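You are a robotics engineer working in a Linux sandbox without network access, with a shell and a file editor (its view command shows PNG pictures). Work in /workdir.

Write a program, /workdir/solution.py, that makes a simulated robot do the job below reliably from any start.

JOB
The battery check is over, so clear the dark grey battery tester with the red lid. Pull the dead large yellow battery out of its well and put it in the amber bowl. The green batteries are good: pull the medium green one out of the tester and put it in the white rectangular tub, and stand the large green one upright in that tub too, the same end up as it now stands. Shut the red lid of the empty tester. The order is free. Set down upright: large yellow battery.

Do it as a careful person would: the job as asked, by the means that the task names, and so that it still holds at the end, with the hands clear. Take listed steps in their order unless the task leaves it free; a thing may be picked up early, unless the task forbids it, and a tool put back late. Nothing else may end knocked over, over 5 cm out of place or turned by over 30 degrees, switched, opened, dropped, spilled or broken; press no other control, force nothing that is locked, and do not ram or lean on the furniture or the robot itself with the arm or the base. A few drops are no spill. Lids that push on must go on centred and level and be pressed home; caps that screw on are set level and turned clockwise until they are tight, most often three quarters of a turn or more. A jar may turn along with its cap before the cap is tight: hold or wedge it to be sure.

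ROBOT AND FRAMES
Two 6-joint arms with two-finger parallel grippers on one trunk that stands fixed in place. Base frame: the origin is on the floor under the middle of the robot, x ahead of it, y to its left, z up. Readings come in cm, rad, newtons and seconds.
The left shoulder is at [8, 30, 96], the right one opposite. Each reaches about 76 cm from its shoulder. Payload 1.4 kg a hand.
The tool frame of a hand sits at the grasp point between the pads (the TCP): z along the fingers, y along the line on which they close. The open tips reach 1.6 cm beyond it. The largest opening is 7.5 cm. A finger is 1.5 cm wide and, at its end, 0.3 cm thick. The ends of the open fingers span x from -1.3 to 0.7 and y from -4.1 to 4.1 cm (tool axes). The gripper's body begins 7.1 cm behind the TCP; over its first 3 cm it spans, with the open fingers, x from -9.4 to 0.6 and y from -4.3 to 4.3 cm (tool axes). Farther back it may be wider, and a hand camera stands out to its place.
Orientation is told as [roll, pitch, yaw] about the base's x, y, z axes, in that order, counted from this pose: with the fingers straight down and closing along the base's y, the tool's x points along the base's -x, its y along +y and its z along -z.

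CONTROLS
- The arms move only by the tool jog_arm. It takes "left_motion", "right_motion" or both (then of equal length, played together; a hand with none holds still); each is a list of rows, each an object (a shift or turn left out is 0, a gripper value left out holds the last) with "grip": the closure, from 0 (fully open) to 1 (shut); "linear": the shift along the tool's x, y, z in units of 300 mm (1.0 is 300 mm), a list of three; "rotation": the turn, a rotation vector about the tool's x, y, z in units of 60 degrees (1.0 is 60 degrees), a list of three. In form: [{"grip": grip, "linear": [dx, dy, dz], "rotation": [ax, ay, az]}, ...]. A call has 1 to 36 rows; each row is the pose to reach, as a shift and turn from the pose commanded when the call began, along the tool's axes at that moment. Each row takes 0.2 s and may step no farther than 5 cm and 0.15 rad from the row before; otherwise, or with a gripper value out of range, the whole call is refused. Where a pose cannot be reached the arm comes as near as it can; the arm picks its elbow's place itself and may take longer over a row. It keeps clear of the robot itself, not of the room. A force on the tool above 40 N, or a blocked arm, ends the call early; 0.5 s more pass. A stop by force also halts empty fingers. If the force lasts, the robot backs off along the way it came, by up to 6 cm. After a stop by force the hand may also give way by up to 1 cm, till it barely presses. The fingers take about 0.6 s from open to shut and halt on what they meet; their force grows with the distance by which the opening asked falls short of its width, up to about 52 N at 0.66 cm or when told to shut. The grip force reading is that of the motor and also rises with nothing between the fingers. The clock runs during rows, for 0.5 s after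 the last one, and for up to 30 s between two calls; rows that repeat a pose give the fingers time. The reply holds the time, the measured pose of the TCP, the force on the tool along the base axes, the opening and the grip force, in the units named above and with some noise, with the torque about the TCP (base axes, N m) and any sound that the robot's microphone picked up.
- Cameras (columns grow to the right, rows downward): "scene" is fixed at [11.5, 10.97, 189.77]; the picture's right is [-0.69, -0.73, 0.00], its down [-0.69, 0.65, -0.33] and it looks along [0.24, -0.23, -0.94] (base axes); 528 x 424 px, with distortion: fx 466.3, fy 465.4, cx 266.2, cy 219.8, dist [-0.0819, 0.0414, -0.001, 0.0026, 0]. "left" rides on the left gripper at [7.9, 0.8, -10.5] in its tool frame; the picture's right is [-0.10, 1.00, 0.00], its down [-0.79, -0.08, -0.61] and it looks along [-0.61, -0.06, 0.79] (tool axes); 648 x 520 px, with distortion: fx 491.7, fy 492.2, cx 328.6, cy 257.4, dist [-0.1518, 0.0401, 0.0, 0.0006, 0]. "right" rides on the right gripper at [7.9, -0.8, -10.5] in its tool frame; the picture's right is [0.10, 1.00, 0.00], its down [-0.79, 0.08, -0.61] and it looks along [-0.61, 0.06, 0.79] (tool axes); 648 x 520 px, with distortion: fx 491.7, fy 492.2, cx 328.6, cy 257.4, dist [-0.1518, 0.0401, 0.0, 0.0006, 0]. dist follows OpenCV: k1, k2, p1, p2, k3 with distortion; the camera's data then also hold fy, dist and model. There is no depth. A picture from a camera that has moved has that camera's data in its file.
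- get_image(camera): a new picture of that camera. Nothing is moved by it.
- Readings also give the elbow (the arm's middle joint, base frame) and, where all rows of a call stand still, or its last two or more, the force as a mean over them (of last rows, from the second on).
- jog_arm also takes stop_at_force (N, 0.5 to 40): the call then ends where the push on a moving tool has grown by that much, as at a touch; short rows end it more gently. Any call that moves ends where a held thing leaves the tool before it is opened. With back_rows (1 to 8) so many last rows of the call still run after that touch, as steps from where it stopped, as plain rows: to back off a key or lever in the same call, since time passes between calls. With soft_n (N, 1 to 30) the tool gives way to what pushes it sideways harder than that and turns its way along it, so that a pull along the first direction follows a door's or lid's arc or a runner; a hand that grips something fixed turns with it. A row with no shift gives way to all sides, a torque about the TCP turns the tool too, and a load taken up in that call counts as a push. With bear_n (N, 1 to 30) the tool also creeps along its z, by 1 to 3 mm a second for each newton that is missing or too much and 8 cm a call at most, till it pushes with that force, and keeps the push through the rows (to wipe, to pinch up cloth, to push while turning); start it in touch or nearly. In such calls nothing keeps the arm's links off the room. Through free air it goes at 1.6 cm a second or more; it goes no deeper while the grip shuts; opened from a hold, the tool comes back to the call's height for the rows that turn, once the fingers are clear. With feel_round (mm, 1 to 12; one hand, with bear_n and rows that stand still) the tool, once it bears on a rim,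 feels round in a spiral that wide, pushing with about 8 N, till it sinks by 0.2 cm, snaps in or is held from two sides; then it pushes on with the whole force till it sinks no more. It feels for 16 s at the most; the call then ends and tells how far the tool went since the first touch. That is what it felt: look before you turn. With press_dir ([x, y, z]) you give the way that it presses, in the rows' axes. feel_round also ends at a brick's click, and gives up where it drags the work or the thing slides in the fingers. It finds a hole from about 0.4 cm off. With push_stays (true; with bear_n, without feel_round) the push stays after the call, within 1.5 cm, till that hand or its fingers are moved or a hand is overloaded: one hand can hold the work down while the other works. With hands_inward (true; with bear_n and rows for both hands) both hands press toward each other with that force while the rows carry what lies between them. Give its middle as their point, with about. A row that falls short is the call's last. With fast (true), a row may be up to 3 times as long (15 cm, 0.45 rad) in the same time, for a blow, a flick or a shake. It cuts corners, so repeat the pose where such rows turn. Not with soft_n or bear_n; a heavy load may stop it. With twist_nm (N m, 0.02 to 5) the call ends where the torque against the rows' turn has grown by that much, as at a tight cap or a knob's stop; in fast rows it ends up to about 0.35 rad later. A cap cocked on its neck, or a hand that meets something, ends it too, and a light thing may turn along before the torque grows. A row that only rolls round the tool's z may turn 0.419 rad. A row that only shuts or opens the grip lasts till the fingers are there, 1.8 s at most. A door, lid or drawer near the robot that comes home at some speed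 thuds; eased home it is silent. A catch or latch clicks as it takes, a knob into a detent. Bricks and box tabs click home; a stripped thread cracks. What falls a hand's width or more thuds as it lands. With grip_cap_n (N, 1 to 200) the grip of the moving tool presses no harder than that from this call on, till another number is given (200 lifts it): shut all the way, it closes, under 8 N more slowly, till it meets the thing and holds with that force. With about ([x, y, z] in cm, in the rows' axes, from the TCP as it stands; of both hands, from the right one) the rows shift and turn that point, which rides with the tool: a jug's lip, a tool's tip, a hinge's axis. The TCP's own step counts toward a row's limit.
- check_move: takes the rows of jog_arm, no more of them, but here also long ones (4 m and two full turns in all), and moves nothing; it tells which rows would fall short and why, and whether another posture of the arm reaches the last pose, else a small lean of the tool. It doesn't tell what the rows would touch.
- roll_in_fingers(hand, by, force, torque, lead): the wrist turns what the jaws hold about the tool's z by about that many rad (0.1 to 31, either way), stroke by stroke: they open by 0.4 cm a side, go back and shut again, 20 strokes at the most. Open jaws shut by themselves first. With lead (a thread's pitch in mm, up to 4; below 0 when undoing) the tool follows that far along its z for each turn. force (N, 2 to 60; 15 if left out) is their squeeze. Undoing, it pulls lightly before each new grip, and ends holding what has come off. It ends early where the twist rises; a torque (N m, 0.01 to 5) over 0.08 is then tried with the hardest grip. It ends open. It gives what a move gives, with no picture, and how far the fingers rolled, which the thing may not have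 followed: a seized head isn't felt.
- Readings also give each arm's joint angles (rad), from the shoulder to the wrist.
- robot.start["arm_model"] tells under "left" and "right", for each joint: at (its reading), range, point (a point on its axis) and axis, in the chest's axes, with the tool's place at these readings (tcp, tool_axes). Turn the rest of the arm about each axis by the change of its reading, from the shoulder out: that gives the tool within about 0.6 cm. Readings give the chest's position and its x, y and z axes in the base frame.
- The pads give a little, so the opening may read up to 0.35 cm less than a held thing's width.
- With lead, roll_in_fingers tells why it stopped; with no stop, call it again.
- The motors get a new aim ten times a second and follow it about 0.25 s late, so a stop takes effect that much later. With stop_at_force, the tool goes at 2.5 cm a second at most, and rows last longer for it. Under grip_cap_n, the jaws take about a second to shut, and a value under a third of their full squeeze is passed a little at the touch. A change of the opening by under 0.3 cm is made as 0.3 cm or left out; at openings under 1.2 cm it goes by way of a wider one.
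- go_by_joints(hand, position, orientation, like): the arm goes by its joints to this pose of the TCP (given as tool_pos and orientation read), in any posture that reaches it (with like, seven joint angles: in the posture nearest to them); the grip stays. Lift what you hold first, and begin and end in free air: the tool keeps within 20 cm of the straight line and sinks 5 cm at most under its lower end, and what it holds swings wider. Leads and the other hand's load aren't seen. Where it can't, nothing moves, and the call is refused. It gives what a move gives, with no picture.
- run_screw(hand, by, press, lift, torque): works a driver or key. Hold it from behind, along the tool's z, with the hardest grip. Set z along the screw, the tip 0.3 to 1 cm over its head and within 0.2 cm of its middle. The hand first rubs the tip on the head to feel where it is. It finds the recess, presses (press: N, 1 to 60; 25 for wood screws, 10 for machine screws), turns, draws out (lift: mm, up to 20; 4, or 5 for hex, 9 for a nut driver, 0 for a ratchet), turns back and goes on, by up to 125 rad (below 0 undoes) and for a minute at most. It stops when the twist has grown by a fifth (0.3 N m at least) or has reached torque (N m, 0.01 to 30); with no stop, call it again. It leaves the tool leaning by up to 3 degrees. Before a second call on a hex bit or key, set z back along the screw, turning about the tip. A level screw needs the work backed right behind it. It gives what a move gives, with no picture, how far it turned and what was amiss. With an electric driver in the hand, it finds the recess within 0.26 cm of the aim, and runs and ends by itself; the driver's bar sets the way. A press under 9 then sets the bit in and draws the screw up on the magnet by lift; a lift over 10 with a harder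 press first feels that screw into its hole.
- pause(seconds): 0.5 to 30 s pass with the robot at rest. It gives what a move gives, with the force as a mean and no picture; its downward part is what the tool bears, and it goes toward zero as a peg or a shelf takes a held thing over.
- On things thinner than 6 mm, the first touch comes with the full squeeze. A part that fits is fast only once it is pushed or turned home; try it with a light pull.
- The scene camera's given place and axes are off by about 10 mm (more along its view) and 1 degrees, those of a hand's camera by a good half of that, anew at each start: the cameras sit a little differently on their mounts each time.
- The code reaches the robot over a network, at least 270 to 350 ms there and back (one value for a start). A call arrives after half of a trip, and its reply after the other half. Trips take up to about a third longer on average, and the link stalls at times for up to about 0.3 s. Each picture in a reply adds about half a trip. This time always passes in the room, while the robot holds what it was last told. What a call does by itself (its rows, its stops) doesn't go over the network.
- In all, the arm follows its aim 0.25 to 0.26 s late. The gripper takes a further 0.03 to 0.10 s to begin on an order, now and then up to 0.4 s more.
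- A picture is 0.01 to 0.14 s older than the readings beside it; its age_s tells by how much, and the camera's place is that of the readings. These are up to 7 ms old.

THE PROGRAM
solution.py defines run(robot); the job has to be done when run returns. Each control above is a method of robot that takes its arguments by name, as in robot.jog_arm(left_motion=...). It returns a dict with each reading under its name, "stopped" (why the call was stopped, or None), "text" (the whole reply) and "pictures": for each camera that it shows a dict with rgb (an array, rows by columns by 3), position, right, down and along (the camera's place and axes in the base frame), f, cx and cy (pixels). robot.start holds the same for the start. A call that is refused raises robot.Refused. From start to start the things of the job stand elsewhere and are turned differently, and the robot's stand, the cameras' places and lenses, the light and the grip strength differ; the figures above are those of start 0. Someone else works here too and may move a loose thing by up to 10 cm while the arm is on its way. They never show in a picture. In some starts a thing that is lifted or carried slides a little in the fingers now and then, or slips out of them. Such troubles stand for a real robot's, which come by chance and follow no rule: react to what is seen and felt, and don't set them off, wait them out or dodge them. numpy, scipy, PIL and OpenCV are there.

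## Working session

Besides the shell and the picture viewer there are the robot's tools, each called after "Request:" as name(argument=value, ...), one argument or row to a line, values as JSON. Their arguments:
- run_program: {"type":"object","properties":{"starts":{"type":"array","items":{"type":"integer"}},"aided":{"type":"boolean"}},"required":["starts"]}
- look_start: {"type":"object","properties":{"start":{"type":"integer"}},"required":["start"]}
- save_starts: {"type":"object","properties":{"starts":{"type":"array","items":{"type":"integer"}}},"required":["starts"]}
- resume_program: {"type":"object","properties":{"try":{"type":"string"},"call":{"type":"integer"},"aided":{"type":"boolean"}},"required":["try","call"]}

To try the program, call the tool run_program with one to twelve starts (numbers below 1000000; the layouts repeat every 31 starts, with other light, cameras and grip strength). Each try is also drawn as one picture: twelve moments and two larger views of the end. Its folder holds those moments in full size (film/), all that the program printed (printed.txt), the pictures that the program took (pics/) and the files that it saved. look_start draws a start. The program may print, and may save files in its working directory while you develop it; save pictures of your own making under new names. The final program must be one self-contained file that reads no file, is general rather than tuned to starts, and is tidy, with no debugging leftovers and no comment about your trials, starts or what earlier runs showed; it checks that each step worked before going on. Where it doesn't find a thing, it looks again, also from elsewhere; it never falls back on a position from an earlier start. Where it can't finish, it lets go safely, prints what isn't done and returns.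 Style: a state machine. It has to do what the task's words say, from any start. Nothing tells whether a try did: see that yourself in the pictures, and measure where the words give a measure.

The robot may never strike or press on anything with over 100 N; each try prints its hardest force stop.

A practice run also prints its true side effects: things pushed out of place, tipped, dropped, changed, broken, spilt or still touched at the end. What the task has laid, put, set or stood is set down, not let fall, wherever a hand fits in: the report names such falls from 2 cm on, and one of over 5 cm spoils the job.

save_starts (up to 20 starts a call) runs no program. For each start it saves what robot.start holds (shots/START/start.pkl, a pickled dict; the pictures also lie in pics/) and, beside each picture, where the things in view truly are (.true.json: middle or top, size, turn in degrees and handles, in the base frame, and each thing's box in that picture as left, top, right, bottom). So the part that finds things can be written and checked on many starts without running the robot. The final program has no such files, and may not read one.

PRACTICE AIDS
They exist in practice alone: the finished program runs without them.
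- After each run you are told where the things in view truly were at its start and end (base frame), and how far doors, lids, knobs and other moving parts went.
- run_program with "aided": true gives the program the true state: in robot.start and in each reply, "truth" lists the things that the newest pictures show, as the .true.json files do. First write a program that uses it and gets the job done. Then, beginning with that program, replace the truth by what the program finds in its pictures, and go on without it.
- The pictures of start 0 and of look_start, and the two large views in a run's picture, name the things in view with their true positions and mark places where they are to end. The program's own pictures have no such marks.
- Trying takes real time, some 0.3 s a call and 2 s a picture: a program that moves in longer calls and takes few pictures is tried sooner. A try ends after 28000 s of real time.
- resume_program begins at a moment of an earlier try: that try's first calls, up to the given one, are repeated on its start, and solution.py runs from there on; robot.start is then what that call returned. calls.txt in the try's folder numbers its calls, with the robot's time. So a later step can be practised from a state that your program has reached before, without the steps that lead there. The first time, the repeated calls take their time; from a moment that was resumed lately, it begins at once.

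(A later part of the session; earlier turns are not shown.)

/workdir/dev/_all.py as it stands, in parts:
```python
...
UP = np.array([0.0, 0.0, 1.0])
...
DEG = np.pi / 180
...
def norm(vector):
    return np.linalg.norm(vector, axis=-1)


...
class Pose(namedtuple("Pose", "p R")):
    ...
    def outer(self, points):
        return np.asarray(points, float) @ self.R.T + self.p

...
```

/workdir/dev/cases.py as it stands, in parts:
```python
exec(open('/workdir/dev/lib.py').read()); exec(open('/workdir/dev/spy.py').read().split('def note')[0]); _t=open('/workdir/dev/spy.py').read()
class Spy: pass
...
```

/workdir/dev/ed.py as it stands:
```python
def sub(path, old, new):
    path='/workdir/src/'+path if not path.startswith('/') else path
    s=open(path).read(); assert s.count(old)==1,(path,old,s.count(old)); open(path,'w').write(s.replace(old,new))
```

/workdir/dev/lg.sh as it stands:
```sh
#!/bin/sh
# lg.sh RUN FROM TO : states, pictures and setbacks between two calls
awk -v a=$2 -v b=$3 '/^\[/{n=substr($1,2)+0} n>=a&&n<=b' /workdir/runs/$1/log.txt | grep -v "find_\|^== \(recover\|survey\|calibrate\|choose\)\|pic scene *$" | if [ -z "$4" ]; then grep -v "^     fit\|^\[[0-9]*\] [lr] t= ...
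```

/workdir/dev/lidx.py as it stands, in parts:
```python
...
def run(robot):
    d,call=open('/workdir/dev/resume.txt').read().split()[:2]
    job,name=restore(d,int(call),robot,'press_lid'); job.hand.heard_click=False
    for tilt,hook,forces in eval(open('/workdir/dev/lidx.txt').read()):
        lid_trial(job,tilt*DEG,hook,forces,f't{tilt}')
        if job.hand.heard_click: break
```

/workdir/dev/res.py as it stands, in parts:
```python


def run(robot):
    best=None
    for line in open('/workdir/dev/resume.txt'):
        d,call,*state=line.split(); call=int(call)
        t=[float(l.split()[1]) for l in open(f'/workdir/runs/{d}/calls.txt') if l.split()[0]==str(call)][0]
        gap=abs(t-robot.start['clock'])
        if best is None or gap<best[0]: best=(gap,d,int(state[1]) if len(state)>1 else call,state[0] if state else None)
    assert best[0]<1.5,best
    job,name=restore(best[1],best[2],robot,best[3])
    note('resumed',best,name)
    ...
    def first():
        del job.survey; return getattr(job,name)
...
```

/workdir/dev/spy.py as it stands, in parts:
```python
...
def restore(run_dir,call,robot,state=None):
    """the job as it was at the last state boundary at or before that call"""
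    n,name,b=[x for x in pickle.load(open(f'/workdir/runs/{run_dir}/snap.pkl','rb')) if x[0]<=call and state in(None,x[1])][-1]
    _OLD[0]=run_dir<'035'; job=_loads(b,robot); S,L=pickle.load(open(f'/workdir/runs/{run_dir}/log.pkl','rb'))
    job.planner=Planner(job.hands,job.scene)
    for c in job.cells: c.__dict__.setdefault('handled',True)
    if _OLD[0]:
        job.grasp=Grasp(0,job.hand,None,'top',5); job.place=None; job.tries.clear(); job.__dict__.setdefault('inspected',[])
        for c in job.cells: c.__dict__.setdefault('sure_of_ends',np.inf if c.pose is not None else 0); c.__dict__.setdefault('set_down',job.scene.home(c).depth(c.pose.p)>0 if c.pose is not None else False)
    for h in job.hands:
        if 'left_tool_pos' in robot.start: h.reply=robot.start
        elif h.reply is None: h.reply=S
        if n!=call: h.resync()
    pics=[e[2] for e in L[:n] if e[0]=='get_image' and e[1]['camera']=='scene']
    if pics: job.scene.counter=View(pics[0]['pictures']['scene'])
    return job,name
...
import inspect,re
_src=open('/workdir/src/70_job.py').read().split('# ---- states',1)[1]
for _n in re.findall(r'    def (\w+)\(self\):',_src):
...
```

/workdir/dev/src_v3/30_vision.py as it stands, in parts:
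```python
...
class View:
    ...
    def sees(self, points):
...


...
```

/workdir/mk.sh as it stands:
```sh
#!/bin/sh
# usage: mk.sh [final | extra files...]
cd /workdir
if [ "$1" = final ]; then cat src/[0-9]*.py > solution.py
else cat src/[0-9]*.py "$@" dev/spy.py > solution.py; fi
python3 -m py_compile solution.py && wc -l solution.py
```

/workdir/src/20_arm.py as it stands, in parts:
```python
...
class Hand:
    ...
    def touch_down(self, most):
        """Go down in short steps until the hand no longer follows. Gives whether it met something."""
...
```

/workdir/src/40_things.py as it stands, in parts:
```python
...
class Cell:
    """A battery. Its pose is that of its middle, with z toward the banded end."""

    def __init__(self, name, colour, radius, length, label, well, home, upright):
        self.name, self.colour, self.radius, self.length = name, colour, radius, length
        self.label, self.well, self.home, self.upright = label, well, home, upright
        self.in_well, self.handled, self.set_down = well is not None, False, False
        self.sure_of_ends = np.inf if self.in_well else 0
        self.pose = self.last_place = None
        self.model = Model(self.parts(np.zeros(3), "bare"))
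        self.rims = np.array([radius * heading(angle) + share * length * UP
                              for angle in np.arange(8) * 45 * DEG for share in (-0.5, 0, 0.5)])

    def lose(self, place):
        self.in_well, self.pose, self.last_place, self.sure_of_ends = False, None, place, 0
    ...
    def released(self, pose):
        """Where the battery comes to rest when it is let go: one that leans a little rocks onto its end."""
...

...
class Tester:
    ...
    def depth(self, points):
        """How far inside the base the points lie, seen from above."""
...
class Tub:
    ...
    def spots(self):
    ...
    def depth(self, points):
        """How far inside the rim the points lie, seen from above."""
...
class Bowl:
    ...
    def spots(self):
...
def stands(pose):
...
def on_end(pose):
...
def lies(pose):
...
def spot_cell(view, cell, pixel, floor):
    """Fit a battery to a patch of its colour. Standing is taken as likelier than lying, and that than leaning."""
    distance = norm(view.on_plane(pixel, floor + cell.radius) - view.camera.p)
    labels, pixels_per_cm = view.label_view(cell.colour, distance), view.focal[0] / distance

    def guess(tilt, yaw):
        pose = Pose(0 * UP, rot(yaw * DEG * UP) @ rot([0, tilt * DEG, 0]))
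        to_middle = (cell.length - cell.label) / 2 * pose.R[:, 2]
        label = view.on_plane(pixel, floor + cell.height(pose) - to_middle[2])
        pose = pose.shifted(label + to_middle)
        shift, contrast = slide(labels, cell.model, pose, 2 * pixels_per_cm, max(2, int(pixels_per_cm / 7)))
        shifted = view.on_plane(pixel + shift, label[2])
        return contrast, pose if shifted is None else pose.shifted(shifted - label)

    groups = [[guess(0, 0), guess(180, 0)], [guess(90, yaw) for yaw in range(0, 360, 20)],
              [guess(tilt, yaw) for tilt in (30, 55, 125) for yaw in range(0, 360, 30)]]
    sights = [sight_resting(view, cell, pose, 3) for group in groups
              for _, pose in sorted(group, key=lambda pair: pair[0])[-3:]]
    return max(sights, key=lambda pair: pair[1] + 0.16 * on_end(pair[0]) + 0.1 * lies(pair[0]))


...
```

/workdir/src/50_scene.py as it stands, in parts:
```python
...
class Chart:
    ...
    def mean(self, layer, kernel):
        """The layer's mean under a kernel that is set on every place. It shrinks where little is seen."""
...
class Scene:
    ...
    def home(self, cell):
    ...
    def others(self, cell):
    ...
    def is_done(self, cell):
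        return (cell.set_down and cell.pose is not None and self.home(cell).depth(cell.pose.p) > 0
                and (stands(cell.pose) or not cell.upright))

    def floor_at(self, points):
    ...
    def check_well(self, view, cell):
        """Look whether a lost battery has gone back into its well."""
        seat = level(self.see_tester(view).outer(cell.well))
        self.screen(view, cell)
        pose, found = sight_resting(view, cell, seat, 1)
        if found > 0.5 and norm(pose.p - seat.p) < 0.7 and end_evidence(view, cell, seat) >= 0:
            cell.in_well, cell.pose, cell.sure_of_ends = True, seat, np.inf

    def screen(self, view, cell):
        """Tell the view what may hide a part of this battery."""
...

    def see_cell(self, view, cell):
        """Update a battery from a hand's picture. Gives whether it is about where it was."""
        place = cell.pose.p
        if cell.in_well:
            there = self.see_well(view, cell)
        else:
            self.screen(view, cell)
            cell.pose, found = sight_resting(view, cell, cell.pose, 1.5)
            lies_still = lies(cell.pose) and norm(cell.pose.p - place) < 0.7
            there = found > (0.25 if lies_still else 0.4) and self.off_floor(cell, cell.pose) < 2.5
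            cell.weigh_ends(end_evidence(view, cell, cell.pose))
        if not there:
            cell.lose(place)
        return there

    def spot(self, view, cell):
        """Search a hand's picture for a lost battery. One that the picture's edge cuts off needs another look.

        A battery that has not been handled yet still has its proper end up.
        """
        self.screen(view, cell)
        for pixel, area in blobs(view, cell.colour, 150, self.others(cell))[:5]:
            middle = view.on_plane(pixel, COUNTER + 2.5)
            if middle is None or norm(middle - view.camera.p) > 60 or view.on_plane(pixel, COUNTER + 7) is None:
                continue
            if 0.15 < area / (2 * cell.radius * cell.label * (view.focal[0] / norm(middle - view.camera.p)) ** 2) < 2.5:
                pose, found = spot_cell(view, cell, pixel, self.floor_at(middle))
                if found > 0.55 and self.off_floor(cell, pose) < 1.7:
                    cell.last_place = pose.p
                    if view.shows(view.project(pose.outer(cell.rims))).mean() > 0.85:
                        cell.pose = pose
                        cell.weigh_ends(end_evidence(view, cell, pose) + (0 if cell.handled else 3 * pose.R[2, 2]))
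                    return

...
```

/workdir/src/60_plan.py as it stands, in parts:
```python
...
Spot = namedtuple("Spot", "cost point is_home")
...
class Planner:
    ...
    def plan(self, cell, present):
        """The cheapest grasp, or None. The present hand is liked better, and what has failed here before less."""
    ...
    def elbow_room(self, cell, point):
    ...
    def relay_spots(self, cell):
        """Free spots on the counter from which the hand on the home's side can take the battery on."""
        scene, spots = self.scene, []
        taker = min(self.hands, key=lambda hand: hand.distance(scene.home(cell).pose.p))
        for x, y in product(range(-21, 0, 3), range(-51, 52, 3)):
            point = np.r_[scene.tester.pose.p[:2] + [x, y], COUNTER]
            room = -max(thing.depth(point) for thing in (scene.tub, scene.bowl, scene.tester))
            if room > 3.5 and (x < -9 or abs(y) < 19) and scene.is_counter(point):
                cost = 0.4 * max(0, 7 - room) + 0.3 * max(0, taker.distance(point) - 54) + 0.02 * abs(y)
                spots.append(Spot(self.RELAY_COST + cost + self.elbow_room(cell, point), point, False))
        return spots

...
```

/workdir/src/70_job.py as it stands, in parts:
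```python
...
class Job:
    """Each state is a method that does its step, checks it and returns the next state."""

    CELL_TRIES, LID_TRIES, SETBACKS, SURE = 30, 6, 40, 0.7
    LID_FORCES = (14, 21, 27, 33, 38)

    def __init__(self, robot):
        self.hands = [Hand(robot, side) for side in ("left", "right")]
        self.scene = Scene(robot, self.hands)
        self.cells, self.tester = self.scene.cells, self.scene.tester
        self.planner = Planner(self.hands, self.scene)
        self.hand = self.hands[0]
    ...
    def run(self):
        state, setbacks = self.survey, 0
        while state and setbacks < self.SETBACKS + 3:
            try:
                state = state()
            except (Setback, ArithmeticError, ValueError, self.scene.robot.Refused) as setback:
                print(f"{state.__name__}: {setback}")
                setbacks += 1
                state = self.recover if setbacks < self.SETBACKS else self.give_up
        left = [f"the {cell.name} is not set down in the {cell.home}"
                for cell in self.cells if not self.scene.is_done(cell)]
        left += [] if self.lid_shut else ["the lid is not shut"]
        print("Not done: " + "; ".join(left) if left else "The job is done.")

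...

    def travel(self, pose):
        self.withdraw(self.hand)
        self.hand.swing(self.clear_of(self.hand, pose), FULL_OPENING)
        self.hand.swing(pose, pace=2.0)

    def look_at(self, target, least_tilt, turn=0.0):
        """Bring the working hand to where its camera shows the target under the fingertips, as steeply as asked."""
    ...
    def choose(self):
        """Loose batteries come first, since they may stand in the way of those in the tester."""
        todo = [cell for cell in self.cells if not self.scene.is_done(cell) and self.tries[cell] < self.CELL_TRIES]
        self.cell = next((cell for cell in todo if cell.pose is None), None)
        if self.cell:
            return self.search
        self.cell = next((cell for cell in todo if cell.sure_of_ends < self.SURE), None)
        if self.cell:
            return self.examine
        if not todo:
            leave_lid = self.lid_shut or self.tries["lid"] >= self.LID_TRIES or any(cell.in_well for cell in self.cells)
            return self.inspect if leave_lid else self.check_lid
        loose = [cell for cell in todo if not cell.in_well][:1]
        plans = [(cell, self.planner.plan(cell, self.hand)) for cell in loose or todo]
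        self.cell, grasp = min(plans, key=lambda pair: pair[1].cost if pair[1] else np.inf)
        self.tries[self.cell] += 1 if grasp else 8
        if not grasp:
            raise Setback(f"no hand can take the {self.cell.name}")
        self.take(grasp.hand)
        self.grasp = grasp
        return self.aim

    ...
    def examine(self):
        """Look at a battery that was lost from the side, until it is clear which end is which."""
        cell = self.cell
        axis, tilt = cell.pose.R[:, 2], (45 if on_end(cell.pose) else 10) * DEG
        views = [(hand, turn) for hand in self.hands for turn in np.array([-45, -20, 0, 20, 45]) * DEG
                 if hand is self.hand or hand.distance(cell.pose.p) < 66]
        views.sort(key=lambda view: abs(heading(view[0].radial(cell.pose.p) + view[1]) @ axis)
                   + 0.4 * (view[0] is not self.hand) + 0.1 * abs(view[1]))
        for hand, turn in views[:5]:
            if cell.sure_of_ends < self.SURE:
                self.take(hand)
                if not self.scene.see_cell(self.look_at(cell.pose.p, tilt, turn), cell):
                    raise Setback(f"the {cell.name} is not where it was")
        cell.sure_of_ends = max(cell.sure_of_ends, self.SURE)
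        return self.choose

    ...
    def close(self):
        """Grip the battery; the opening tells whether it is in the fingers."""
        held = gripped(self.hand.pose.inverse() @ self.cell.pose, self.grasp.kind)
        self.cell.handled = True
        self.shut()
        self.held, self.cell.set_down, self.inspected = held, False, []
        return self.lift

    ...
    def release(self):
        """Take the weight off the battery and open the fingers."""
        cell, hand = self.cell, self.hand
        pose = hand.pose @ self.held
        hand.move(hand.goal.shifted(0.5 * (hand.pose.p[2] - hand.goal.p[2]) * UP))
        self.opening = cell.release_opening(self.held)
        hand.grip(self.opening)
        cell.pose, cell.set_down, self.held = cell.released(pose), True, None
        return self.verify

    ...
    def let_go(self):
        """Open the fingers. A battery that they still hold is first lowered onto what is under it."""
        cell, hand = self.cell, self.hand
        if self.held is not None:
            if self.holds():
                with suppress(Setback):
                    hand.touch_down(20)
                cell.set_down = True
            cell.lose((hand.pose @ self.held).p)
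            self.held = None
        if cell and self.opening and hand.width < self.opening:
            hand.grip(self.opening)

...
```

View /workdir/v/a.png

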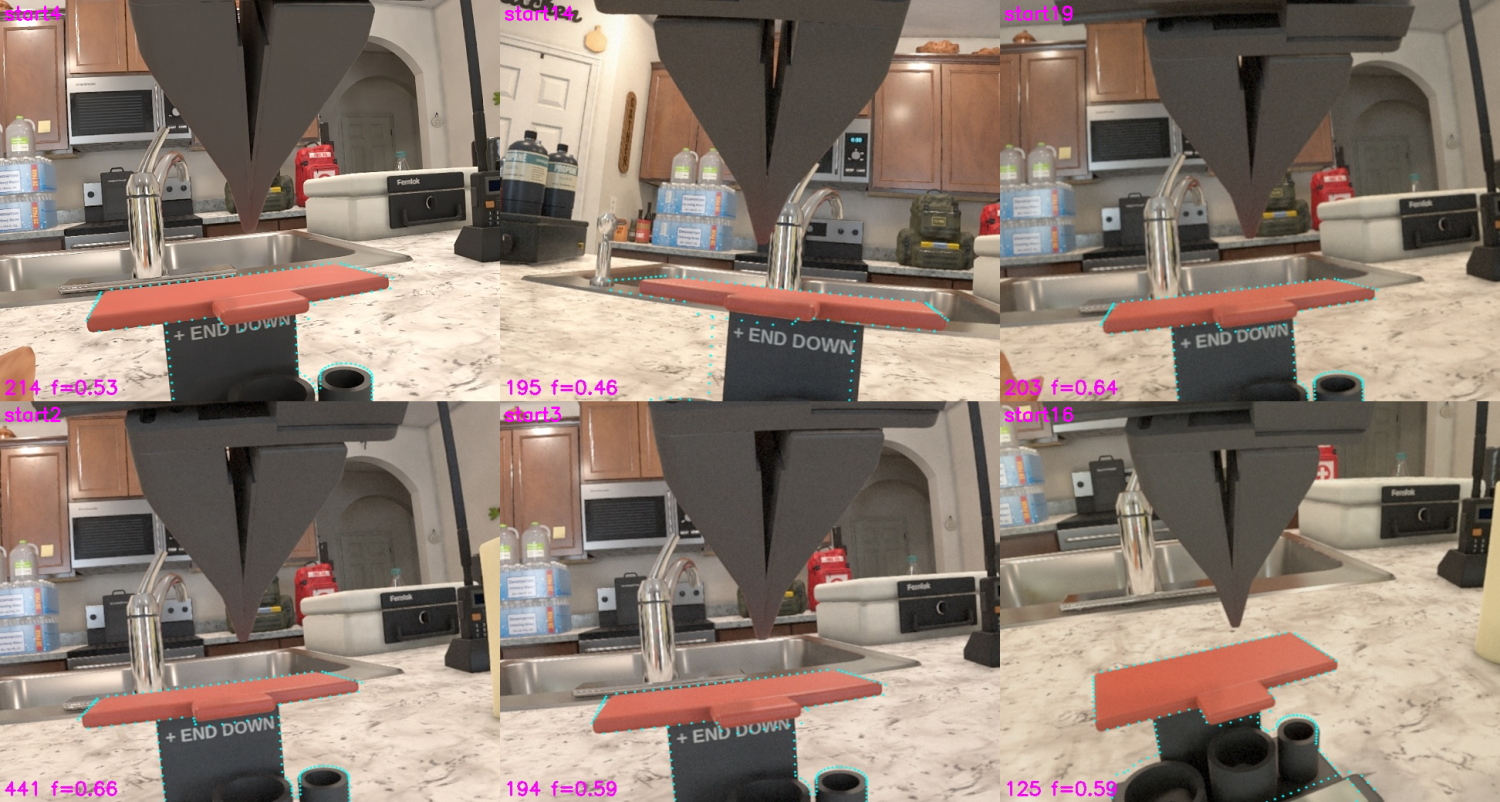

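```bash
cd /workdir && dev/lg.sh 045_start2 150 290 all | grep -v "^\[[0-9]*\] [lr] t=.*gf=[0-9.]* *\(\['stops so far: [0-9]*'\]\)\? *$" | cut -c1-170 | head -150
```

```text
[152] pic right 
     fit [51.59  1.84 93.79] up=[0.   0.01 1.  ] f=0.77 tool [-1.72 -0.02  3.31]
     end_evidence 0.88
== close medium green 
== lift medium green 
[158] pic right 
     fit [51.4   1.78 96.69] up=[-0.03 -0.    1.  ] f=0.81 tool [0.56 0.02 0.73]
== carry medium green 
     route [([ 51.29,   1.82, 101.04]), ([ 56.21,  -7.32, 101.02]), ([ 61.12, -16.47, 101.  ]), ([ 61.12, -16.47, 101.  ])]
[160] r t=267 n=15 read=[ 61.89 -14.39 101.31] F=[ 0.4 -0.5 -0.3] w=0.0 gf=41.1 stopped in row 14 (right hand): the held thing left the tool; 
!! SETBACK carry the right arm stopped: stopped in row 14 (right hand): the held thing left the tool; 
== search medium green 
     patches [([ 54.93, -12.48])]
[168] pic right 
     fit [ 51.92 -14.03  94.56] up=[ 0.01 -0.    1.  ] f=0.61 
     end_evidence 0.9
     fit [ 53.53 -12.48  94.21] up=[-0.  0. -1.] f=0.33 
     fit [ 53.78 -12.8   94.33] up=[0. 0. 1.] f=0.18 
     fit [ 53.79 -13.11  92.97] up=[ 0.67  0.74 -0.04] f=0.40 
     fit [ 53.15 -12.31  93.17] up=[0.93 0.36 0.03] f=0.36 
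     fit [ 53.58 -12.99  93.08] up=[ 0.72  0.69 -0.04] f=0.46 
     fit [ 52.31 -13.04  94.67] up=[-0.63 -0.51  0.58] f=0.56 
     fit [ 53.35 -11.65  93.58] up=[-0.78  0.41  0.47] f=0.56 
     fit [ 52.4  -12.57  94.1 ] up=[-0.88 -0.02  0.47] f=0.47 
     end_evidence -0.22
== examine medium green 
[170] pic right 
     fit [ 53.28 -12.58  93.81] up=[ 0.47  0.71 -0.52] f=0.63 
     end_evidence 0.02
[173] pic left 
     fit [ 54.   -13.11  94.07] up=[ 0.37  0.77 -0.52] f=0.57 
     end_evidence 0.13
[175] pic left 
     fit [ 53.12 -13.36  94.03] up=[ 0.34  0.68 -0.65] f=0.53 
     end_evidence 0.21
[178] pic right 
     fit [ 53.41 -12.85  93.89] up=[-0.03  0.96 -0.29] f=0.61 
     end_evidence 0.78
     plan ('medium green', ('right', 'ends', 11.8))
== aim medium green ends o7.5 right t -116 tilt 44 yaw -10 slope -7 skew 79 at [ 53.41 -12.85  93.89] up [-0.03  0.96 -0.29]
[181] pic right 
     fit [ 50.54 -12.97  94.39] up=[-0.24  0.96 -0.17] f=0.49 
     end_evidence -0.06
     plan ('medium green', ('right', 'side', 16.8))
== aim medium green side o5.1 right t 70 tilt 33 yaw -45 slope -6 skew 21 at [ 50.54 -12.97  94.39] up [-0.24  0.96 -0.17]
[186] pic right 
     fit [ 53.35 -12.92  94.67] up=[-0.38  0.91 -0.18] f=0.31 
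     end_evidence 0.66
!! SETBACK aim the medium green is not where it was
== search medium green 
     patches [([ 54.87, -12.5 ])]
[192] pic right 
     fit [ 51.96 -14.06  94.51] up=[0. 0. 1.] f=0.65 
     end_evidence 0.94
     fit [ 53.61 -12.53  94.1 ] up=[-0.   -0.01 -1.  ] f=0.28 
     fit [ 51.13 -13.86  95.18] up=[ 0.   -0.02  1.  ] f=0.24 
     fit [ 53.82 -12.77  92.84] up=[ 0.65  0.76 -0.04] f=0.39 
     fit [ 54.22 -12.39  93.07] up=[-0.34  0.94 -0.03] f=0.88 
     fit [ 53.65 -13.02  93.01] up=[ 0.72  0.69 -0.05] f=0.48 
     fit [ 53.06 -12.77  94.06] up=[-0.67 -0.4   0.62] f=0.51 
     fit [ 51.37 -13.46  94.16] up=[-0.62  0.43  0.65] f=0.00 
     fit [ 52.7  -12.6   94.32] up=[-0.84 -0.02  0.54] f=0.41 
     end_evidence 0.56
== examine medium green 
[194] pic right 
     fit [ 54.28 -12.63  93.12] up=[-0.34  0.94 -0.04] f=0.00 
     end_evidence 0.96
!! SETBACK examine the medium green is not where it was
== search medium green 
     patches [([ 54.93, -12.52])]
[199] pic right 
     fit [ 52.13 -13.95  94.35] up=[-0.    0.01  1.  ] f=0.67 
     end_evidence 0.79
[202] pic left 
     fit [ 51.96 -13.85  94.98] up=[-0.  0.  1.] f=0.62 
     end_evidence 0.57
     fit [ 53.92 -13.21  94.3 ] up=[-0.   -0.01 -1.  ] f=0.31 
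     fit [ 55.19 -14.13  94.02] up=[0.01 0.01 1.  ] f=0.31 
     fit [ 54.85 -14.26  92.96] up=[ 1.   -0.05  0.03] f=0.54 
     fit [ 54.63 -12.17  93.21] up=[-0.34  0.94 -0.02] f=0.72 
     fit [ 54.61 -12.18  93.23] up=[-0.34  0.94 -0.03] f=0.73 
     fit [ 53.11 -12.41  94.69] up=[ 0.47  0.69 -0.56] f=0.47 
     fit [ 52.24 -12.19  93.65] up=[-0.79 -0.1  -0.6 ] f=0.70 
     fit [ 53.54 -12.36  94.02] up=[0.76 0.14 0.63] f=0.49 
     end_evidence 0.52
== examine medium green 
[204] pic left 
     fit [ 56.8  -13.9   93.13] up=[-0.22  0.97  0.04] f=0.00 
     end_evidence 0.47
!! SETBACK examine the medium green is not where it was
== search medium green 
     patches [([ 54.89, -12.51])]
[209] pic right 
     fit [ 51.97 -13.76  94.35] up=[0.   0.01 1.  ] f=0.80 
     end_evidence 0.89
[212] pic left 
     fit [ 52.18 -13.79  94.7 ] up=[0.01 0.01 1.  ] f=0.65 
     end_evidence 0.56
[215] pic right 
     fit [ 51.97 -13.74  94.32] up=[0.   0.01 1.  ] f=0.75 
     end_evidence 0.93
[218] pic left 
     fit [ 51.95 -13.8   94.75] up=[0.01 0.01 1.  ] f=0.60 
     end_evidence 0.47
     fit [ 51.02 -13.13  94.36] up=[ 0.  0. -1.] f=0.47 
     fit [ 50.41 -13.55  95.54] up=[0.02 0.03 1.  ] f=0.51 
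     fit [ 54.86 -13.39  93.08] up=[-0.72  0.69  0.  ] f=0.00 
     fit [ 54.33 -12.19  93.01] up=[-0.31  0.95 -0.04] f=0.90 
     fit [ 52.57 -12.    93.03] up=[-0.95  0.32  0.03] f=0.73 
     fit [ 52.96 -12.12  94.63] up=[-0.14  0.44  0.89] f=0.55 
     fit [ 50.92 -13.19  94.05] up=[-0.41 -0.7  -0.59] f=0.50 
     fit [ 52.41 -12.07  94.69] up=[-0.02  0.44  0.9 ] f=0.56 
     end_evidence 0.03
== examine medium green 
[220] pic left 
     fit [ 56.71 -13.88  93.15] up=[-0.34  0.94 -0.01] f=0.00 
     end_evidence 0.39
!! SETBACK examine the medium green is not where it was
== search medium green 
     patches [([ 54.93, -12.52])]
[225] pic right 
     fit [ 51.89 -13.98  94.56] up=[0.01 0.   1.  ] f=0.61 
     end_evidence 0.93
     fit [ 49.1  -13.67  95.73] up=[-0.   -0.01 -1.  ] f=0.36 
     fit [ 53.85 -12.46  94.22] up=[0.   0.01 1.  ] f=0.18 
     fit [ 53.14 -12.25  93.15] up=[0.93 0.36 0.03] f=0.38 
     fit [ 54.02 -12.96  92.87] up=[ 0.49  0.87 -0.06] f=0.42 
     fit [ 53.23 -12.54  93.19] up=[ 0.86  0.52 -0.01] f=0.40 
     fit [ 52.89 -12.69  94.2 ] up=[-0.67 -0.41  0.62] f=0.52 
     fit [ 52.54 -11.16  94.11] up=[-0.74  0.53  0.41] f=0.51 
     fit [ 52.23 -12.53  94.22] up=[-0.88 -0.02  0.48] f=0.38 
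[228] pic left 
     fit [ 51.74 -14.29  95.  ] up=[-0.  0.  1.] f=0.79 
     end_evidence 0.27
     fit [ 51.82 -13.55  94.41] up=[ 0.01  0.   -1.  ] f=0.67 
     fit [ 51.99 -14.03  95.29] up=[-0.01 -0.01  1.  ] f=0.00 
     fit [ 54.82 -13.37  92.89] up=[-0.31  0.95 -0.04] f=0.55 
     fit [ 53.64 -14.75  93.07] up=[-0.98  0.22  0.02] f=0.79 
     fit [ 54.65 -14.92  93.06] up=[ 0.96 -0.26 -0.05] f=0.56 
     fit [ 52.01 -12.22  94.71] up=[ 0.46  0.55 -0.7 ] f=0.41 
     fit [ 52.92 -15.29  93.97] up=[-0.41 -0.74  0.54] f=0.53 
     fit [ 53.59 -14.23  94.75] up=[0.18 0.37 0.91] f=0.43 
     end_evidence 0.36
== examine medium green 
[230] pic left 
     fit [ 54.21 -15.71  92.94] up=[-0.99  0.11  0.12] f=0.58 
     end_evidence 0.68
     plan ('medium green', ('right', 'side', 9.6))
== aim medium green side o5.2 right t -43 tilt 41 yaw -33 slope -3 skew 23 at [ 54.21 -15.71  92.94] up [-0.99  0.11  0.12]
[234] pic right 
```

```bash
cd /workdir && python3 dev/ovs.py 3 045_start2:168,170,173,194,202,204 ; python3 - <<'E'
import cv2,glob,numpy as np
fs=sorted(glob.glob('/workdir/runs/045_start2/pics/*'))
print(len(fs), fs[40:46])
E
cat dev/ovs.py
```

```text
310 ['/workdir/runs/045_start2/pics/057_left.json', '/workdir/runs/045_start2/pics/057_left.png', '/workdir/runs/045_start2/pics/058_scene.json', '/workdir/runs/045_start2/pics/058_scene.png', '/workdir/runs/045_start2/pics/076_left.json', '/workdir/runs/045_start2/pics/076_left.png']
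import sys,glob,cv2,numpy as np
ims=[]; cols=int(sys.argv[1])
for a in sys.argv[2:]:
    d,ns=a.split(':')
    for n in ns.split(','):
        for f in sorted(glob.glob(f'/workdir/runs/{d}/o{int(n):03d}_*.jpg'))[:1]:
            im=cv2.imread(f); im=np.pad(im,((0,520-im.shape[0]),(0,648-im.shape[1]),(0,0))); cv2.putText(im,d[4:],(5,25),0,0.8,(255,0,255),2); ims.append(im)
while len(ims)%cols: ims.append(ims[0]*0)
M=np.vstack([np.hstack(ims[i:i+cols]) for i in range(0,len(ims),cols)]); s=min(1,1500/M.shape[1])
cv2.imwrite('/workdir/v/a.png',cv2.resize(M,None,fx=s,fy=s,interpolation=cv2.INTER_AREA))
```

View /workdir/v/a.png

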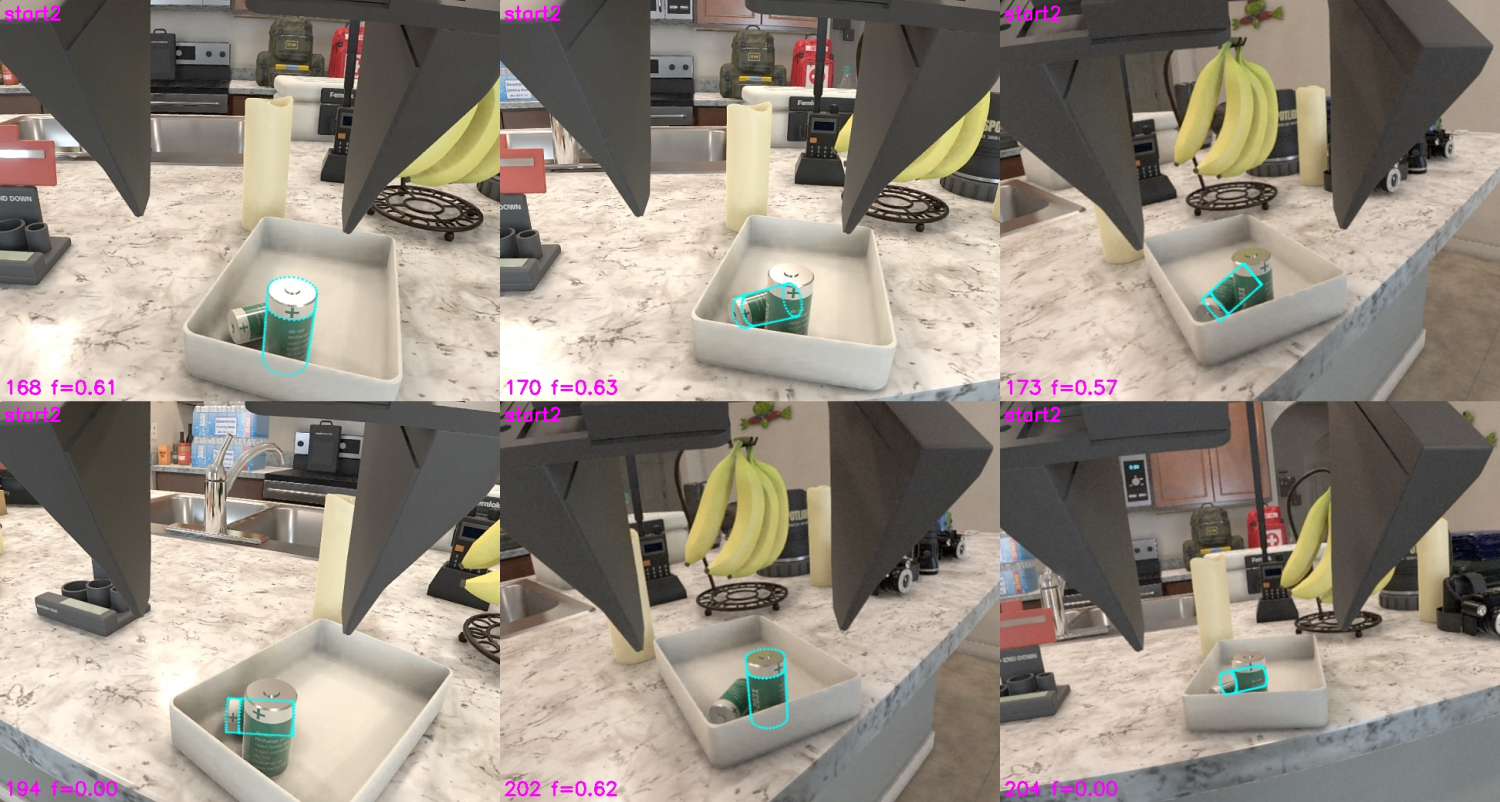

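```bash
cd /workdir && cp -r src dev/src_v4 && python3 - <<'E'
import sys; sys.path.insert(0,'/workdir/dev')
from ed import sub
sub('40_things.py','''        self.in_well, self.handled, self.set_down = well is not None, False, False
''','''        self.in_well, self.handled = well is not None, False
''')
sub('40_things.py','''                              for angle in np.arange(8) * 45 * DEG for share in (-0.5, 0, 0.5)])
''','''                              for angle in np.arange(8) * 45 * DEG for share in (-0.5, 0, 0.5)])
        self.core = np.linspace(-UP, UP, 5) * (length / 2 - radius)
''')
sub('40_things.py','''    """Fit a battery to a patch of its colour. Standing is taken as likelier than lying, and that than leaning."""''',
'''    """Fits of a battery to a patch of its colour, the best first. Standing is likeliest, then lying, then leaning."""''')
sub('40_things.py','''              for _, pose in sorted(group, key=lambda pair: pair[0])[-3:]]
    return max(sights, key=lambda pair: pair[1] + 0.16 * on_end(pair[0]) + 0.1 * lies(pair[0]))
''','''              for _, pose in sorted(group, key=lambda pair: pair[0])[-4:]]
    return sorted(sights, key=lambda pair: -pair[1] - 0.16 * on_end(pair[0]) - 0.1 * lies(pair[0]))
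''')
sub('50_scene.py','''        return (cell.set_down and cell.pose is not None and self.home(cell).depth(cell.pose.p) > 0
                and (stands(cell.pose) or not cell.upright))
''','''        return (cell.pose is not None and self.home(cell).depth(cell.pose.p) > 0
                and (not cell.upright or (stands(cell.pose) and cell.sure_of_ends >= Cell.SURE)))
''')
sub('50_scene.py','''    def see_cell(self, view, cell):
''','''    def overlaps(self, cell, pose):
        """Whether a battery in this pose would run through another one."""
        return any(norm(pose.outer(cell.core)[:, None] - other.pose.outer(other.core)).min()
                   < 0.65 * (cell.radius + other.radius) for other in self.others(cell))

    def in_sight(self, view, cell):
        """How much of a battery the view should show."""
        self.screen(view, cell)
        return view.sees(cell.pose.outer(cell.rims)).mean()

    def see_cell(self, view, cell):
''')
sub('50_scene.py','''                pose, found = spot_cell(view, cell, pixel, self.floor_at(middle))
''','''                sights = spot_cell(view, cell, pixel, self.floor_at(middle))
                pose, found = next((sight for sight in sights if not self.overlaps(cell, sight[0])), (None, 0))
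''')
sub('50_scene.py','''                self.screen(view, cell)
                if view.sees(cell.pose.outer(cell.rims)).mean() > 0.6 and norm(cell.pose.p - view.camera.p) < 42:
''','''                if self.in_sight(view, cell) > 0.6 and norm(cell.pose.p - view.camera.p) < 42:
''')
sub('40_things.py','''toward the banded end."""

''','''toward the banded end."""

    SURE = 0.7

''')
sub('70_job.py','''    CELL_TRIES, LID_TRIES, SETBACKS, SURE = 30, 6, 40, 0.7''','''    CELL_TRIES, LID_TRIES, SETBACKS = 30, 6, 40''')
s=open('src/70_job.py').read().replace('self.SURE','Cell.SURE'); open('src/70_job.py','w').write(s)
sub('70_job.py','''                if not self.scene.see_cell(self.look_at(cell.pose.p, tilt, turn), cell):
''','''                view = self.look_at(cell.pose.p, tilt, turn)
                if self.scene.in_sight(view, cell) > 0.4 and not self.scene.see_cell(view, cell):
''')
sub('70_job.py','''        self.held, self.cell.set_down, self.inspected = held, False, []
''','''        self.held, self.inspected = held, []
''')
sub('70_job.py','''        cell.pose, cell.set_down, self.held = cell.released(pose), True, None
''','''        cell.pose, self.held = cell.released(pose), None
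''')
sub('70_job.py','''                    hand.touch_down(20)
                cell.set_down = True
''','''                    hand.touch_down(20)
''')
sub('70_job.py','''is not set down in the {cell.home}"''','''is not {'upright ' * cell.upright}in the {cell.home}"''')
sub('/workdir/dev/spy.py','''    for c in job.cells: c.__dict__.setdefault('handled',True)
''','''    for c in job.cells: c.__dict__.setdefault('handled',True); c.core=np.linspace(-UP,UP,5)*(c.length/2-c.radius)
''')
E
grep -n "sure_of_ends\|set_down" src/*.py; sed -n 1,140p src/30_vision.py
```

```text
src/40_things.py:12:        self.sure_of_ends = np.inf if self.in_well else 0
src/40_things.py:20:        self.in_well, self.pose, self.last_place, self.sure_of_ends = False, None, place, 0
src/40_things.py:24:        if self.sure_of_ends < 2 or evidence < 0:
src/40_things.py:25:            self.sure_of_ends += evidence
src/40_things.py:26:        if self.sure_of_ends < 0:
src/40_things.py:27:            self.pose, self.sure_of_ends = end_for_end(self, self.pose), -self.sure_of_ends
src/50_scene.py:114:                and (not cell.upright or (stands(cell.pose) and cell.sure_of_ends >= Cell.SURE)))
src/50_scene.py:217:            cell.in_well, cell.pose, cell.sure_of_ends = True, seat, np.inf
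src/70_job.py:153:        self.cell = next((cell for cell in todo if cell.sure_of_ends < Cell.SURE), None)
src/70_job.py:199:            if cell.sure_of_ends < Cell.SURE:
src/70_job.py:204:        cell.sure_of_ends = max(cell.sure_of_ends, Cell.SURE)
# ---------------------------------------------------------------- pictures

LABEL_TINTS = {"green": (-2.2, 2.2, 0.0), "yellow": (-1.2, 2.7, -1.5)}


def camera_pose(picture):
    axes = np.c_[picture["right"], picture["down"], picture["along"]]
    return Pose(np.array(picture["position"], float), rot(rotvec(axes)))


def ramp(value, low, high):
    return np.clip((value - low) / (high - low), 0, 1)


def sample(image, pixels):
    return map_coordinates(image, [pixels[..., 1], pixels[..., 0]], order=1, mode="nearest")


class View:
    """A picture with its camera's pose and a map for each colour that is looked for."""

    def __init__(self, picture, camera=None, blur=0.6):
        self.picture, self.camera = picture, camera or camera_pose(picture)
        self.focal = np.array([picture["f"], picture.get("fy", picture["f"])])
        self.centre = np.array([picture["cx"], picture["cy"]])
        self.dist = np.array(picture.get("dist", np.zeros(5)), float)
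        self.image = image = cv2.GaussianBlur(picture["rgb"].astype(np.float32), (0, 0), blur)
        self.hidden, self.screens = np.zeros(image.shape[:2], bool), []
        r, g, b = np.moveaxis(image / (image.max(2, keepdims=True) + 12), 2, 0)
        light = np.log(image.mean(2) + 8) / 1.2
        self.maps = {
            "red": ramp(r - g - 0.6 * np.abs(g - b), 0.1, 0.36),
            "orange": ramp(r - b, 0.3, 0.5) * ramp(r - g, 0.1, 0.2) * ramp(g - b, 0.03, 0.1),
            "yellow": ramp(np.minimum(r, g) - b - 0.8 * np.maximum(np.abs(r - g) - 0.2, 0), 0.15, 0.5),
            "green": ramp(g - r - 1.5 * np.maximum(b - g, 0), 0.03, 0.28),
            "pale": light,
            "dark": -light,
            "bare": light,
        }

    def label_view(self, colour, distance):
        """This view with a map for labels that far away, in which their print is filled in."""
        size = 2 * int(0.4 * self.focal[0] / distance) + 1
        disc = cv2.getStructuringElement(cv2.MORPH_ELLIPSE, (size, size))
        tint = self.image @ np.float32(LABEL_TINTS[colour]) / (cv2.GaussianBlur(self.image.max(2), (0, 0), 10) + 12)
        view = copy(self)
        view.maps = {**self.maps, colour: 0.55 * np.tanh(cv2.morphologyEx(tint, cv2.MORPH_CLOSE, disc) / 0.45)}
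        return view

    def project(self, points):
        local = self.camera.inner(points)
        depth = np.maximum(local[..., 2], 0.1)
        x, y = local[..., 0] / depth, local[..., 1] / depth
        k1, k2, p1, p2, k3 = self.dist
        r2 = np.minimum(x * x + y * y, 1.5)
        gain = 1 + r2 * (k1 + r2 * (k2 + r2 * k3))
        return self.centre + self.focal * np.stack([x * (gain + 2 * p1 * y) + p2 * (r2 + 2 * x * x),
                                                    y * (gain + 2 * p2 * x) + p1 * (r2 + 2 * y * y)], -1)

    def on_plane(self, pixel, height):
        """The point at that height which the pixel shows, or None if it looks over the plane."""
        flat = ((np.array(pixel, float) - self.centre) / self.focal).reshape(1, 1, 2)
        ray = self.camera.R @ np.r_[cv2.undistortPoints(flat, np.eye(3), self.dist).ravel(), 1]
        length = (height - self.camera.p[2]) / (ray[2] or 1e-9)
        return self.camera.p + length * ray if 0 < length < 200 else None

    def shows(self, pixels):
        size = np.array(self.hidden.shape[::-1])
        column, row = np.moveaxis(np.clip(pixels, 0, size - 1).astype(int), -1, 0)
        return ((pixels > 2) & (pixels < size - 3)).all(-1) & ~self.hidden[row, column]

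    def screened(self, points):
        """Which of these points lie behind one of the things listed as screens."""
        behind = np.zeros(len(points), bool)
        for model, pose in self.screens:
            eye = pose.inner(self.camera.p)
            for part in model.parts:
                length = part.hit(eye, pose.inner(points) - eye)
                behind |= (length > 0) & (length < 1)
        return behind

    def sees(self, points):
        return self.shows(self.project(points)) & ~self.screened(points)


class HandView(View):
    """A picture from a hand camera, in which the gripper hides a part."""

    def __init__(self, picture, hand, joints):
        super().__init__(picture, blur=0.9)
        self.hand, self.joints, self.width = hand, joints, hand.width
        self.place()

    def place(self):
        """Set the camera's pose and the gripper's mask from the hand's present calibration."""
        self.tool = self.hand.true(self.joints)
        self.camera = self.tool @ self.hand.mount
        mask = np.zeros(self.hidden.shape, np.uint8)
        for corners in Fingers(self.width).faces():
            rim = np.vstack([np.linspace(a, b, 6) for a, b in zip(corners, np.roll(corners, -1, 0))])
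            cv2.fillPoly(mask, [self.project(self.tool.outer(rim)).astype(np.int32)], 1)
        self.hidden = cv2.dilate(mask, np.ones((7, 7), np.uint8)) > 0


# ---------------------------------------------------------------- shapes

class Box:
    def __init__(self, colour, low, high, pose=ORIGIN):
        self.colour, self.ends, self.pose = colour, np.array([low, high], float), pose

    def hit(self, eye, rays):
        rays = rays @ self.pose.R
        along = (self.ends - self.pose.inner(eye))[:, None] / np.where(np.abs(rays) < 1e-9, 1e-9, rays)
        enter, leave = along.min(0).max(1), along.max(0).min(1)
        return np.where(enter <= leave, enter, np.inf)

    def edges(self, eye):
        points, ways = [], []
        for axis, way in enumerate(np.eye(3)):
            low, high = self.ends[:, axis]
            steps = np.linspace(low, high, max(2, int((high - low) / 0.4) + 1))[1:-1]
            for picks in ((0, 0), (0, 1), (1, 0), (1, 1)):
                corner = self.ends[np.roll((0,) + picks, axis), range(3)] * (1 - way)
                points.append(corner + steps[:, None] * way)
                ways.append(np.tile(way, (len(steps), 1)))
        return self.pose.outer(np.vstack(points)), np.vstack(ways) @ self.pose.R.T


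class Cylinder:
    def __init__(self, colour, radius, low, high, centre=(0, 0)):
        self.colour, self.radius, self.ends, self.centre = colour, radius, (low, high), np.r_[centre, 0.0]

    def hit(self, eye, rays):
        eye = eye - self.centre
        a, b = (rays[:, :2] ** 2).sum(1) + 1e-12, rays[:, :2] @ eye[:2]
        square = b * b - a * (eye[:2] @ eye[:2] - self.radius ** 2)
        half = np.sqrt(np.maximum(square, 0))
        caps = (np.array(self.ends) - eye[2])[:, None] / np.where(np.abs(rays[:, 2]) < 1e-9, 1e-9, rays[:, 2])
        enter, leave = np.maximum((-b - half) / a, caps.min(0)), np.minimum((half - b) / a, caps.max(0))
        return np.where((square > 0) & (enter <= leave), enter, np.inf)
```

```bash
cd /workdir && sed -n '/^\[159\]/,/^\[166\]/p' runs/045_start2/log.txt | cut -c1-120; echo "045_start2 160 recover" > dev/resume.txt; ./mk.sh dev/res.py; awk 'length>120 {print FILENAME": "FNR": "length}' src/*.py
```

```text
[159] pic scene 
     find_tub 0.60 [ 57.5  -15.25] 160
     find_tub 0.60 [ 57.5  -15.25] 160
     route [array([ 51.29,   1.82, 101.04]), array([ 56.21,  -7.32, 101.02]), array([ 61.12, -16.47, 101.  ]), array([ 6
[160] r t=267 n=15 read=[ 61.89 -14.39 101.31] F=[ 0.4 -0.5 -0.3] w=0.0 gf=41.1 stopped in row 14 (right hand): the held
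!! SETBACK carry the right arm stopped: stopped in row 14 (right hand): the held thing left the tool; the commanded pose
== recover medium green battery 
[161] r t=268 n=3 read=[ 62.   -14.31 101.68] F=[ 1.1  0.3 -0.1] w=0.0 gf=41.3  
[162] r t=270 n=3 read=[ 62.07 -14.34 101.91] F=[-2.6 -1.1 -0.9] w=5.16 gf=0.0  
== survey medium green battery 
[163] r t=272 n=4 read=[ 59.25 -15.16 106.26] F=[8.7 1.6 4. ] w=7.46 gf=0.1  
[164] r t=276 n=19 read=[ 26.93 -41.99 108.54] F=[ 1.6 -1.   1.4] w=7.46 gf=0.1  
[165] pic scene 
     find_tester 0.94 [68.62 14.92] 0
     find_tub 0.65 [ 57.5 -15. ] 160
     find_bowl 0.90 [57.25 40.5 ] 0
== calibrate  
== choose  
== search medium green battery 
[166] pic scene 
2093 solution.py
```

Request:
resume_program(
  try="045_start2",
  call=160,
)

```text
start 2: the program ran to its end; ended at 422 s after 62 calls; force stops 0; side effects: c cell1 was dropped, not set down; medium battery was let fall 8 cm into its place; picture: runs/046_start2/film.png
truly, at the start (base frame, cm): large battery middle [67.0, 18.4, 95.6], turned -90.0 degrees; amber bowl middle [57.0, 40.9, 93.6], turned -159.0 degrees; medium battery middle [67.0, 14.2, 96.2], turned -90.0 degrees; battery tub middle [58.0, -15.6, 93.4], turned -20.0 degrees; large battery middle [54.0, 14.0, 94.4], turned 87.0 degrees; battery tester lid middle [70.4, 15.0, 101.3], turned to 100.0 degrees (shut 0.0, open 100.0); battery tester middle [66.2, 15.0, 95.0], turned -90.0 degrees; headlamp middle [65.4, -54.4, 95.8], turned -96.0 degrees; led candle middle [75.6, -12.7, 99.3], turned 60.0 degrees; headlamp band middle [69.0, -60.7, 93.1], its own corners [[63.3, -58.0, 91.5], [64.1, -50.4, 91.5], [64.1, -50.4, 94.7], [63.3, -58.0, 94.7]], 18% lying open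; led candle middle [74.1, 52.4, 99.4], turned 10.0 degrees; bunch of bananas middle [77.8, -37.6, 107.7], turned -90.0 degrees; led candle middle [74.4, -53.5, 100.6], turned 110.0 degrees; banana stand middle [80.2, -35.8, 106.5], turned -90.0 degrees
truly, at the end (base frame, cm): large battery middle [57.9, 40.1, 95.0], turned -67.0 degrees; amber bowl middle [57.0, 40.9, 93.6], turned -159.0 degrees; medium battery middle [55.0, -11.3, 93.1], turned -159.0 degrees; battery tub middle [58.1, -15.5, 93.4], turned -20.0 degrees; large battery middle [52.4, -13.0, 94.8], turned 66.0 degrees; battery tester lid middle [66.6, 15.3, 99.2], turned to -0.0 degrees (shut 0.0, open 100.0); headlamp switch middle [61.7, -54.0, 98.2], slid to -0.0 (shut 0.0, open 0.2); headlamp head middle [61.0, -53.9, 95.0], turned to 0.0 degrees (shut 0.0, open 60.0); tail cap middle [60.5, -70.7, 107.2], turned -160.0 degrees; short flashlight switch middle [59.9, -68.9, 95.8], slid to -0.0 (shut 0.0, open 0.2); headlamp middle [65.4, -54.4, 95.8], turned -96.0 degrees
truly, parts that move: battery tester lid turns from 0 (shut) to 100 (open) degrees: 100 at the start, -0 to 100 on the way, -0 at the end; tap lever turns from 0 (shut) to 35 (open) degrees: 0 at the start, 0 to 0 on the way, 0 at the end; two-way radio talk key slides from 0 (shut) to 2 (open) mm: -0 at the start, -0 to -0 on the way, -0 at the end; two-way radio power knob turns from 0 (shut) to 240 (open) degrees: 0 at the start, 0 to 0 on the way, 0 at the end; headlamp switch slides from 0 (shut) to 2 (open) mm: -0 at the start, -0 to -0 on the way, -0 at the end; headlamp head turns from 0 (shut) to 60 (open) degrees: 0 at the start, 0 to 0 on the way, 0 at the end; short flashlight switch slides from 0 (shut) to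 2 (open) mm: -0 at the start, -0 to -0 on the way, -0 at the end
inspect: the medium green battery is no longer in its place
The job is done.
```

```bash
cd /workdir && python3 - <<'E'
import sys; sys.path.insert(0,'/workdir/dev')
from ed import sub
sub('40_things.py','''        self.in_well, self.handled = well is not None, False
''','''        self.in_well, self.set_down, self.times_taken = well is not None, False, 0
''')
sub('40_things.py','''    SURE = 0.7

''','')
sub('50_scene.py','''        return (cell.pose is not None and self.home(cell).depth(cell.pose.p) > 0
                and (not cell.upright or (stands(cell.pose) and cell.sure_of_ends >= Cell.SURE)))
''','''        """A battery that has slipped into its home is not done: it has yet to be set down."""
        return (cell.set_down and cell.pose is not None and self.home(cell).depth(cell.pose.p) > 0
                and (stands(cell.pose) or not cell.upright))
''')
sub('50_scene.py','(0 if cell.handled else 3 * pose.R[2, 2])','3 * pose.R[2, 2] * (not cell.times_taken)')
sub('50_scene.py','A battery that has not been handled yet','A battery that has not been taken yet')
sub('70_job.py','''    CELL_TRIES, LID_TRIES, SETBACKS = 30, 6, 40''','''    CELL_TRIES, LID_TRIES, ROOM_TRIES, SETBACKS, SURE = 30, 6, 5, 40, 0.7''')
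s=open('src/70_job.py').read().replace('Cell.SURE','self.SURE'); open('src/70_job.py','w').write(s)
sub('70_job.py','''        self.cell.handled = True
''','''        self.cell.times_taken += 1
''')
sub('70_job.py','''        self.held, self.inspected = held, []
''','''        self.held, self.cell.set_down, self.inspected = held, False, []
''')
sub('70_job.py','''        cell.pose, self.held = cell.released(pose), None
''','''        cell.pose, cell.set_down, self.held = cell.released(pose), True, None
''')
sub('70_job.py','''                    hand.touch_down(20)
''','''                    hand.touch_down(20)
                cell.set_down = True
''')
sub('70_job.py','''is not {'upright ' * cell.upright}in the {cell.home}"''','''is not set down {'upright ' * cell.upright}in the {cell.home}"''')
sub('70_job.py','''        self.cell = next((cell for cell in todo if cell.sure_of_ends < self.SURE), None)
        if self.cell:
            return self.examine
        if not todo:
            leave_lid = self.lid_shut or self.tries["lid"] >= self.LID_TRIES or any(cell.in_well for cell in self.cells)
            return self.inspect if leave_lid else self.check_lid
        loose = [cell for cell in todo if not cell.in_well][:1]
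        plans = [(cell, self.planner.plan(cell, self.hand)) for cell in loose or todo]
''','''        if not todo:
            leave_lid = self.lid_shut or self.tries["lid"] >= self.LID_TRIES or any(cell.in_well for cell in self.cells)
            return self.inspect if leave_lid else self.check_lid
        loose = [cell for cell in todo if not cell.in_well]
        if loose:
            self.cell = self.first_of(loose)
            if self.cell.sure_of_ends < self.SURE and not self.scene.is_done(self.cell):
                return self.examine
        plans = [(cell, self.planner.plan(cell, self.hand)) for cell in ([self.cell] if loose else todo)]
''')
sub('70_job.py','''    def travel(self, pose):
''','''    def first_of(self, loose):
        """The loose battery that is nearest to its home, unless it has fallen and another stands in its way."""
        cell = max(loose, key=lambda cell: self.scene.home(cell).depth(cell.pose.p))
        for other in self.scene.others(cell):
            in_the_way = on_end(other.pose) and not other.in_well and norm(other.pose.p - cell.pose.p) < 7
            if in_the_way and not on_end(cell.pose) and self.tries["room"] < self.ROOM_TRIES:
                self.tries["room"] += 1
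                return other
        return cell

    def travel(self, pose):
''')
sub('60_plan.py','''                spots.append(Spot(self.RELAY_COST + cost + self.elbow_room(cell, point), point, False))
''','''                spots.append(Spot(detour + cost + self.elbow_room(cell, point), point, False))
''')
sub('60_plan.py','''        scene, spots = self.scene, []
        taker''','''        scene, spots, detour = self.scene, [], self.RELAY_COST + max(0, cell.times_taken - 4)
        taker''')
sub('/workdir/dev/spy.py',"c.__dict__.setdefault('handled',True);","c.__dict__.setdefault('times_taken',1);")
E
./mk.sh dev/res.py; awk 'length>120 {print FILENAME": "FNR": "length}' src/*.py; grep -n "handled" src/*.py
```

```text
2104 solution.py
```

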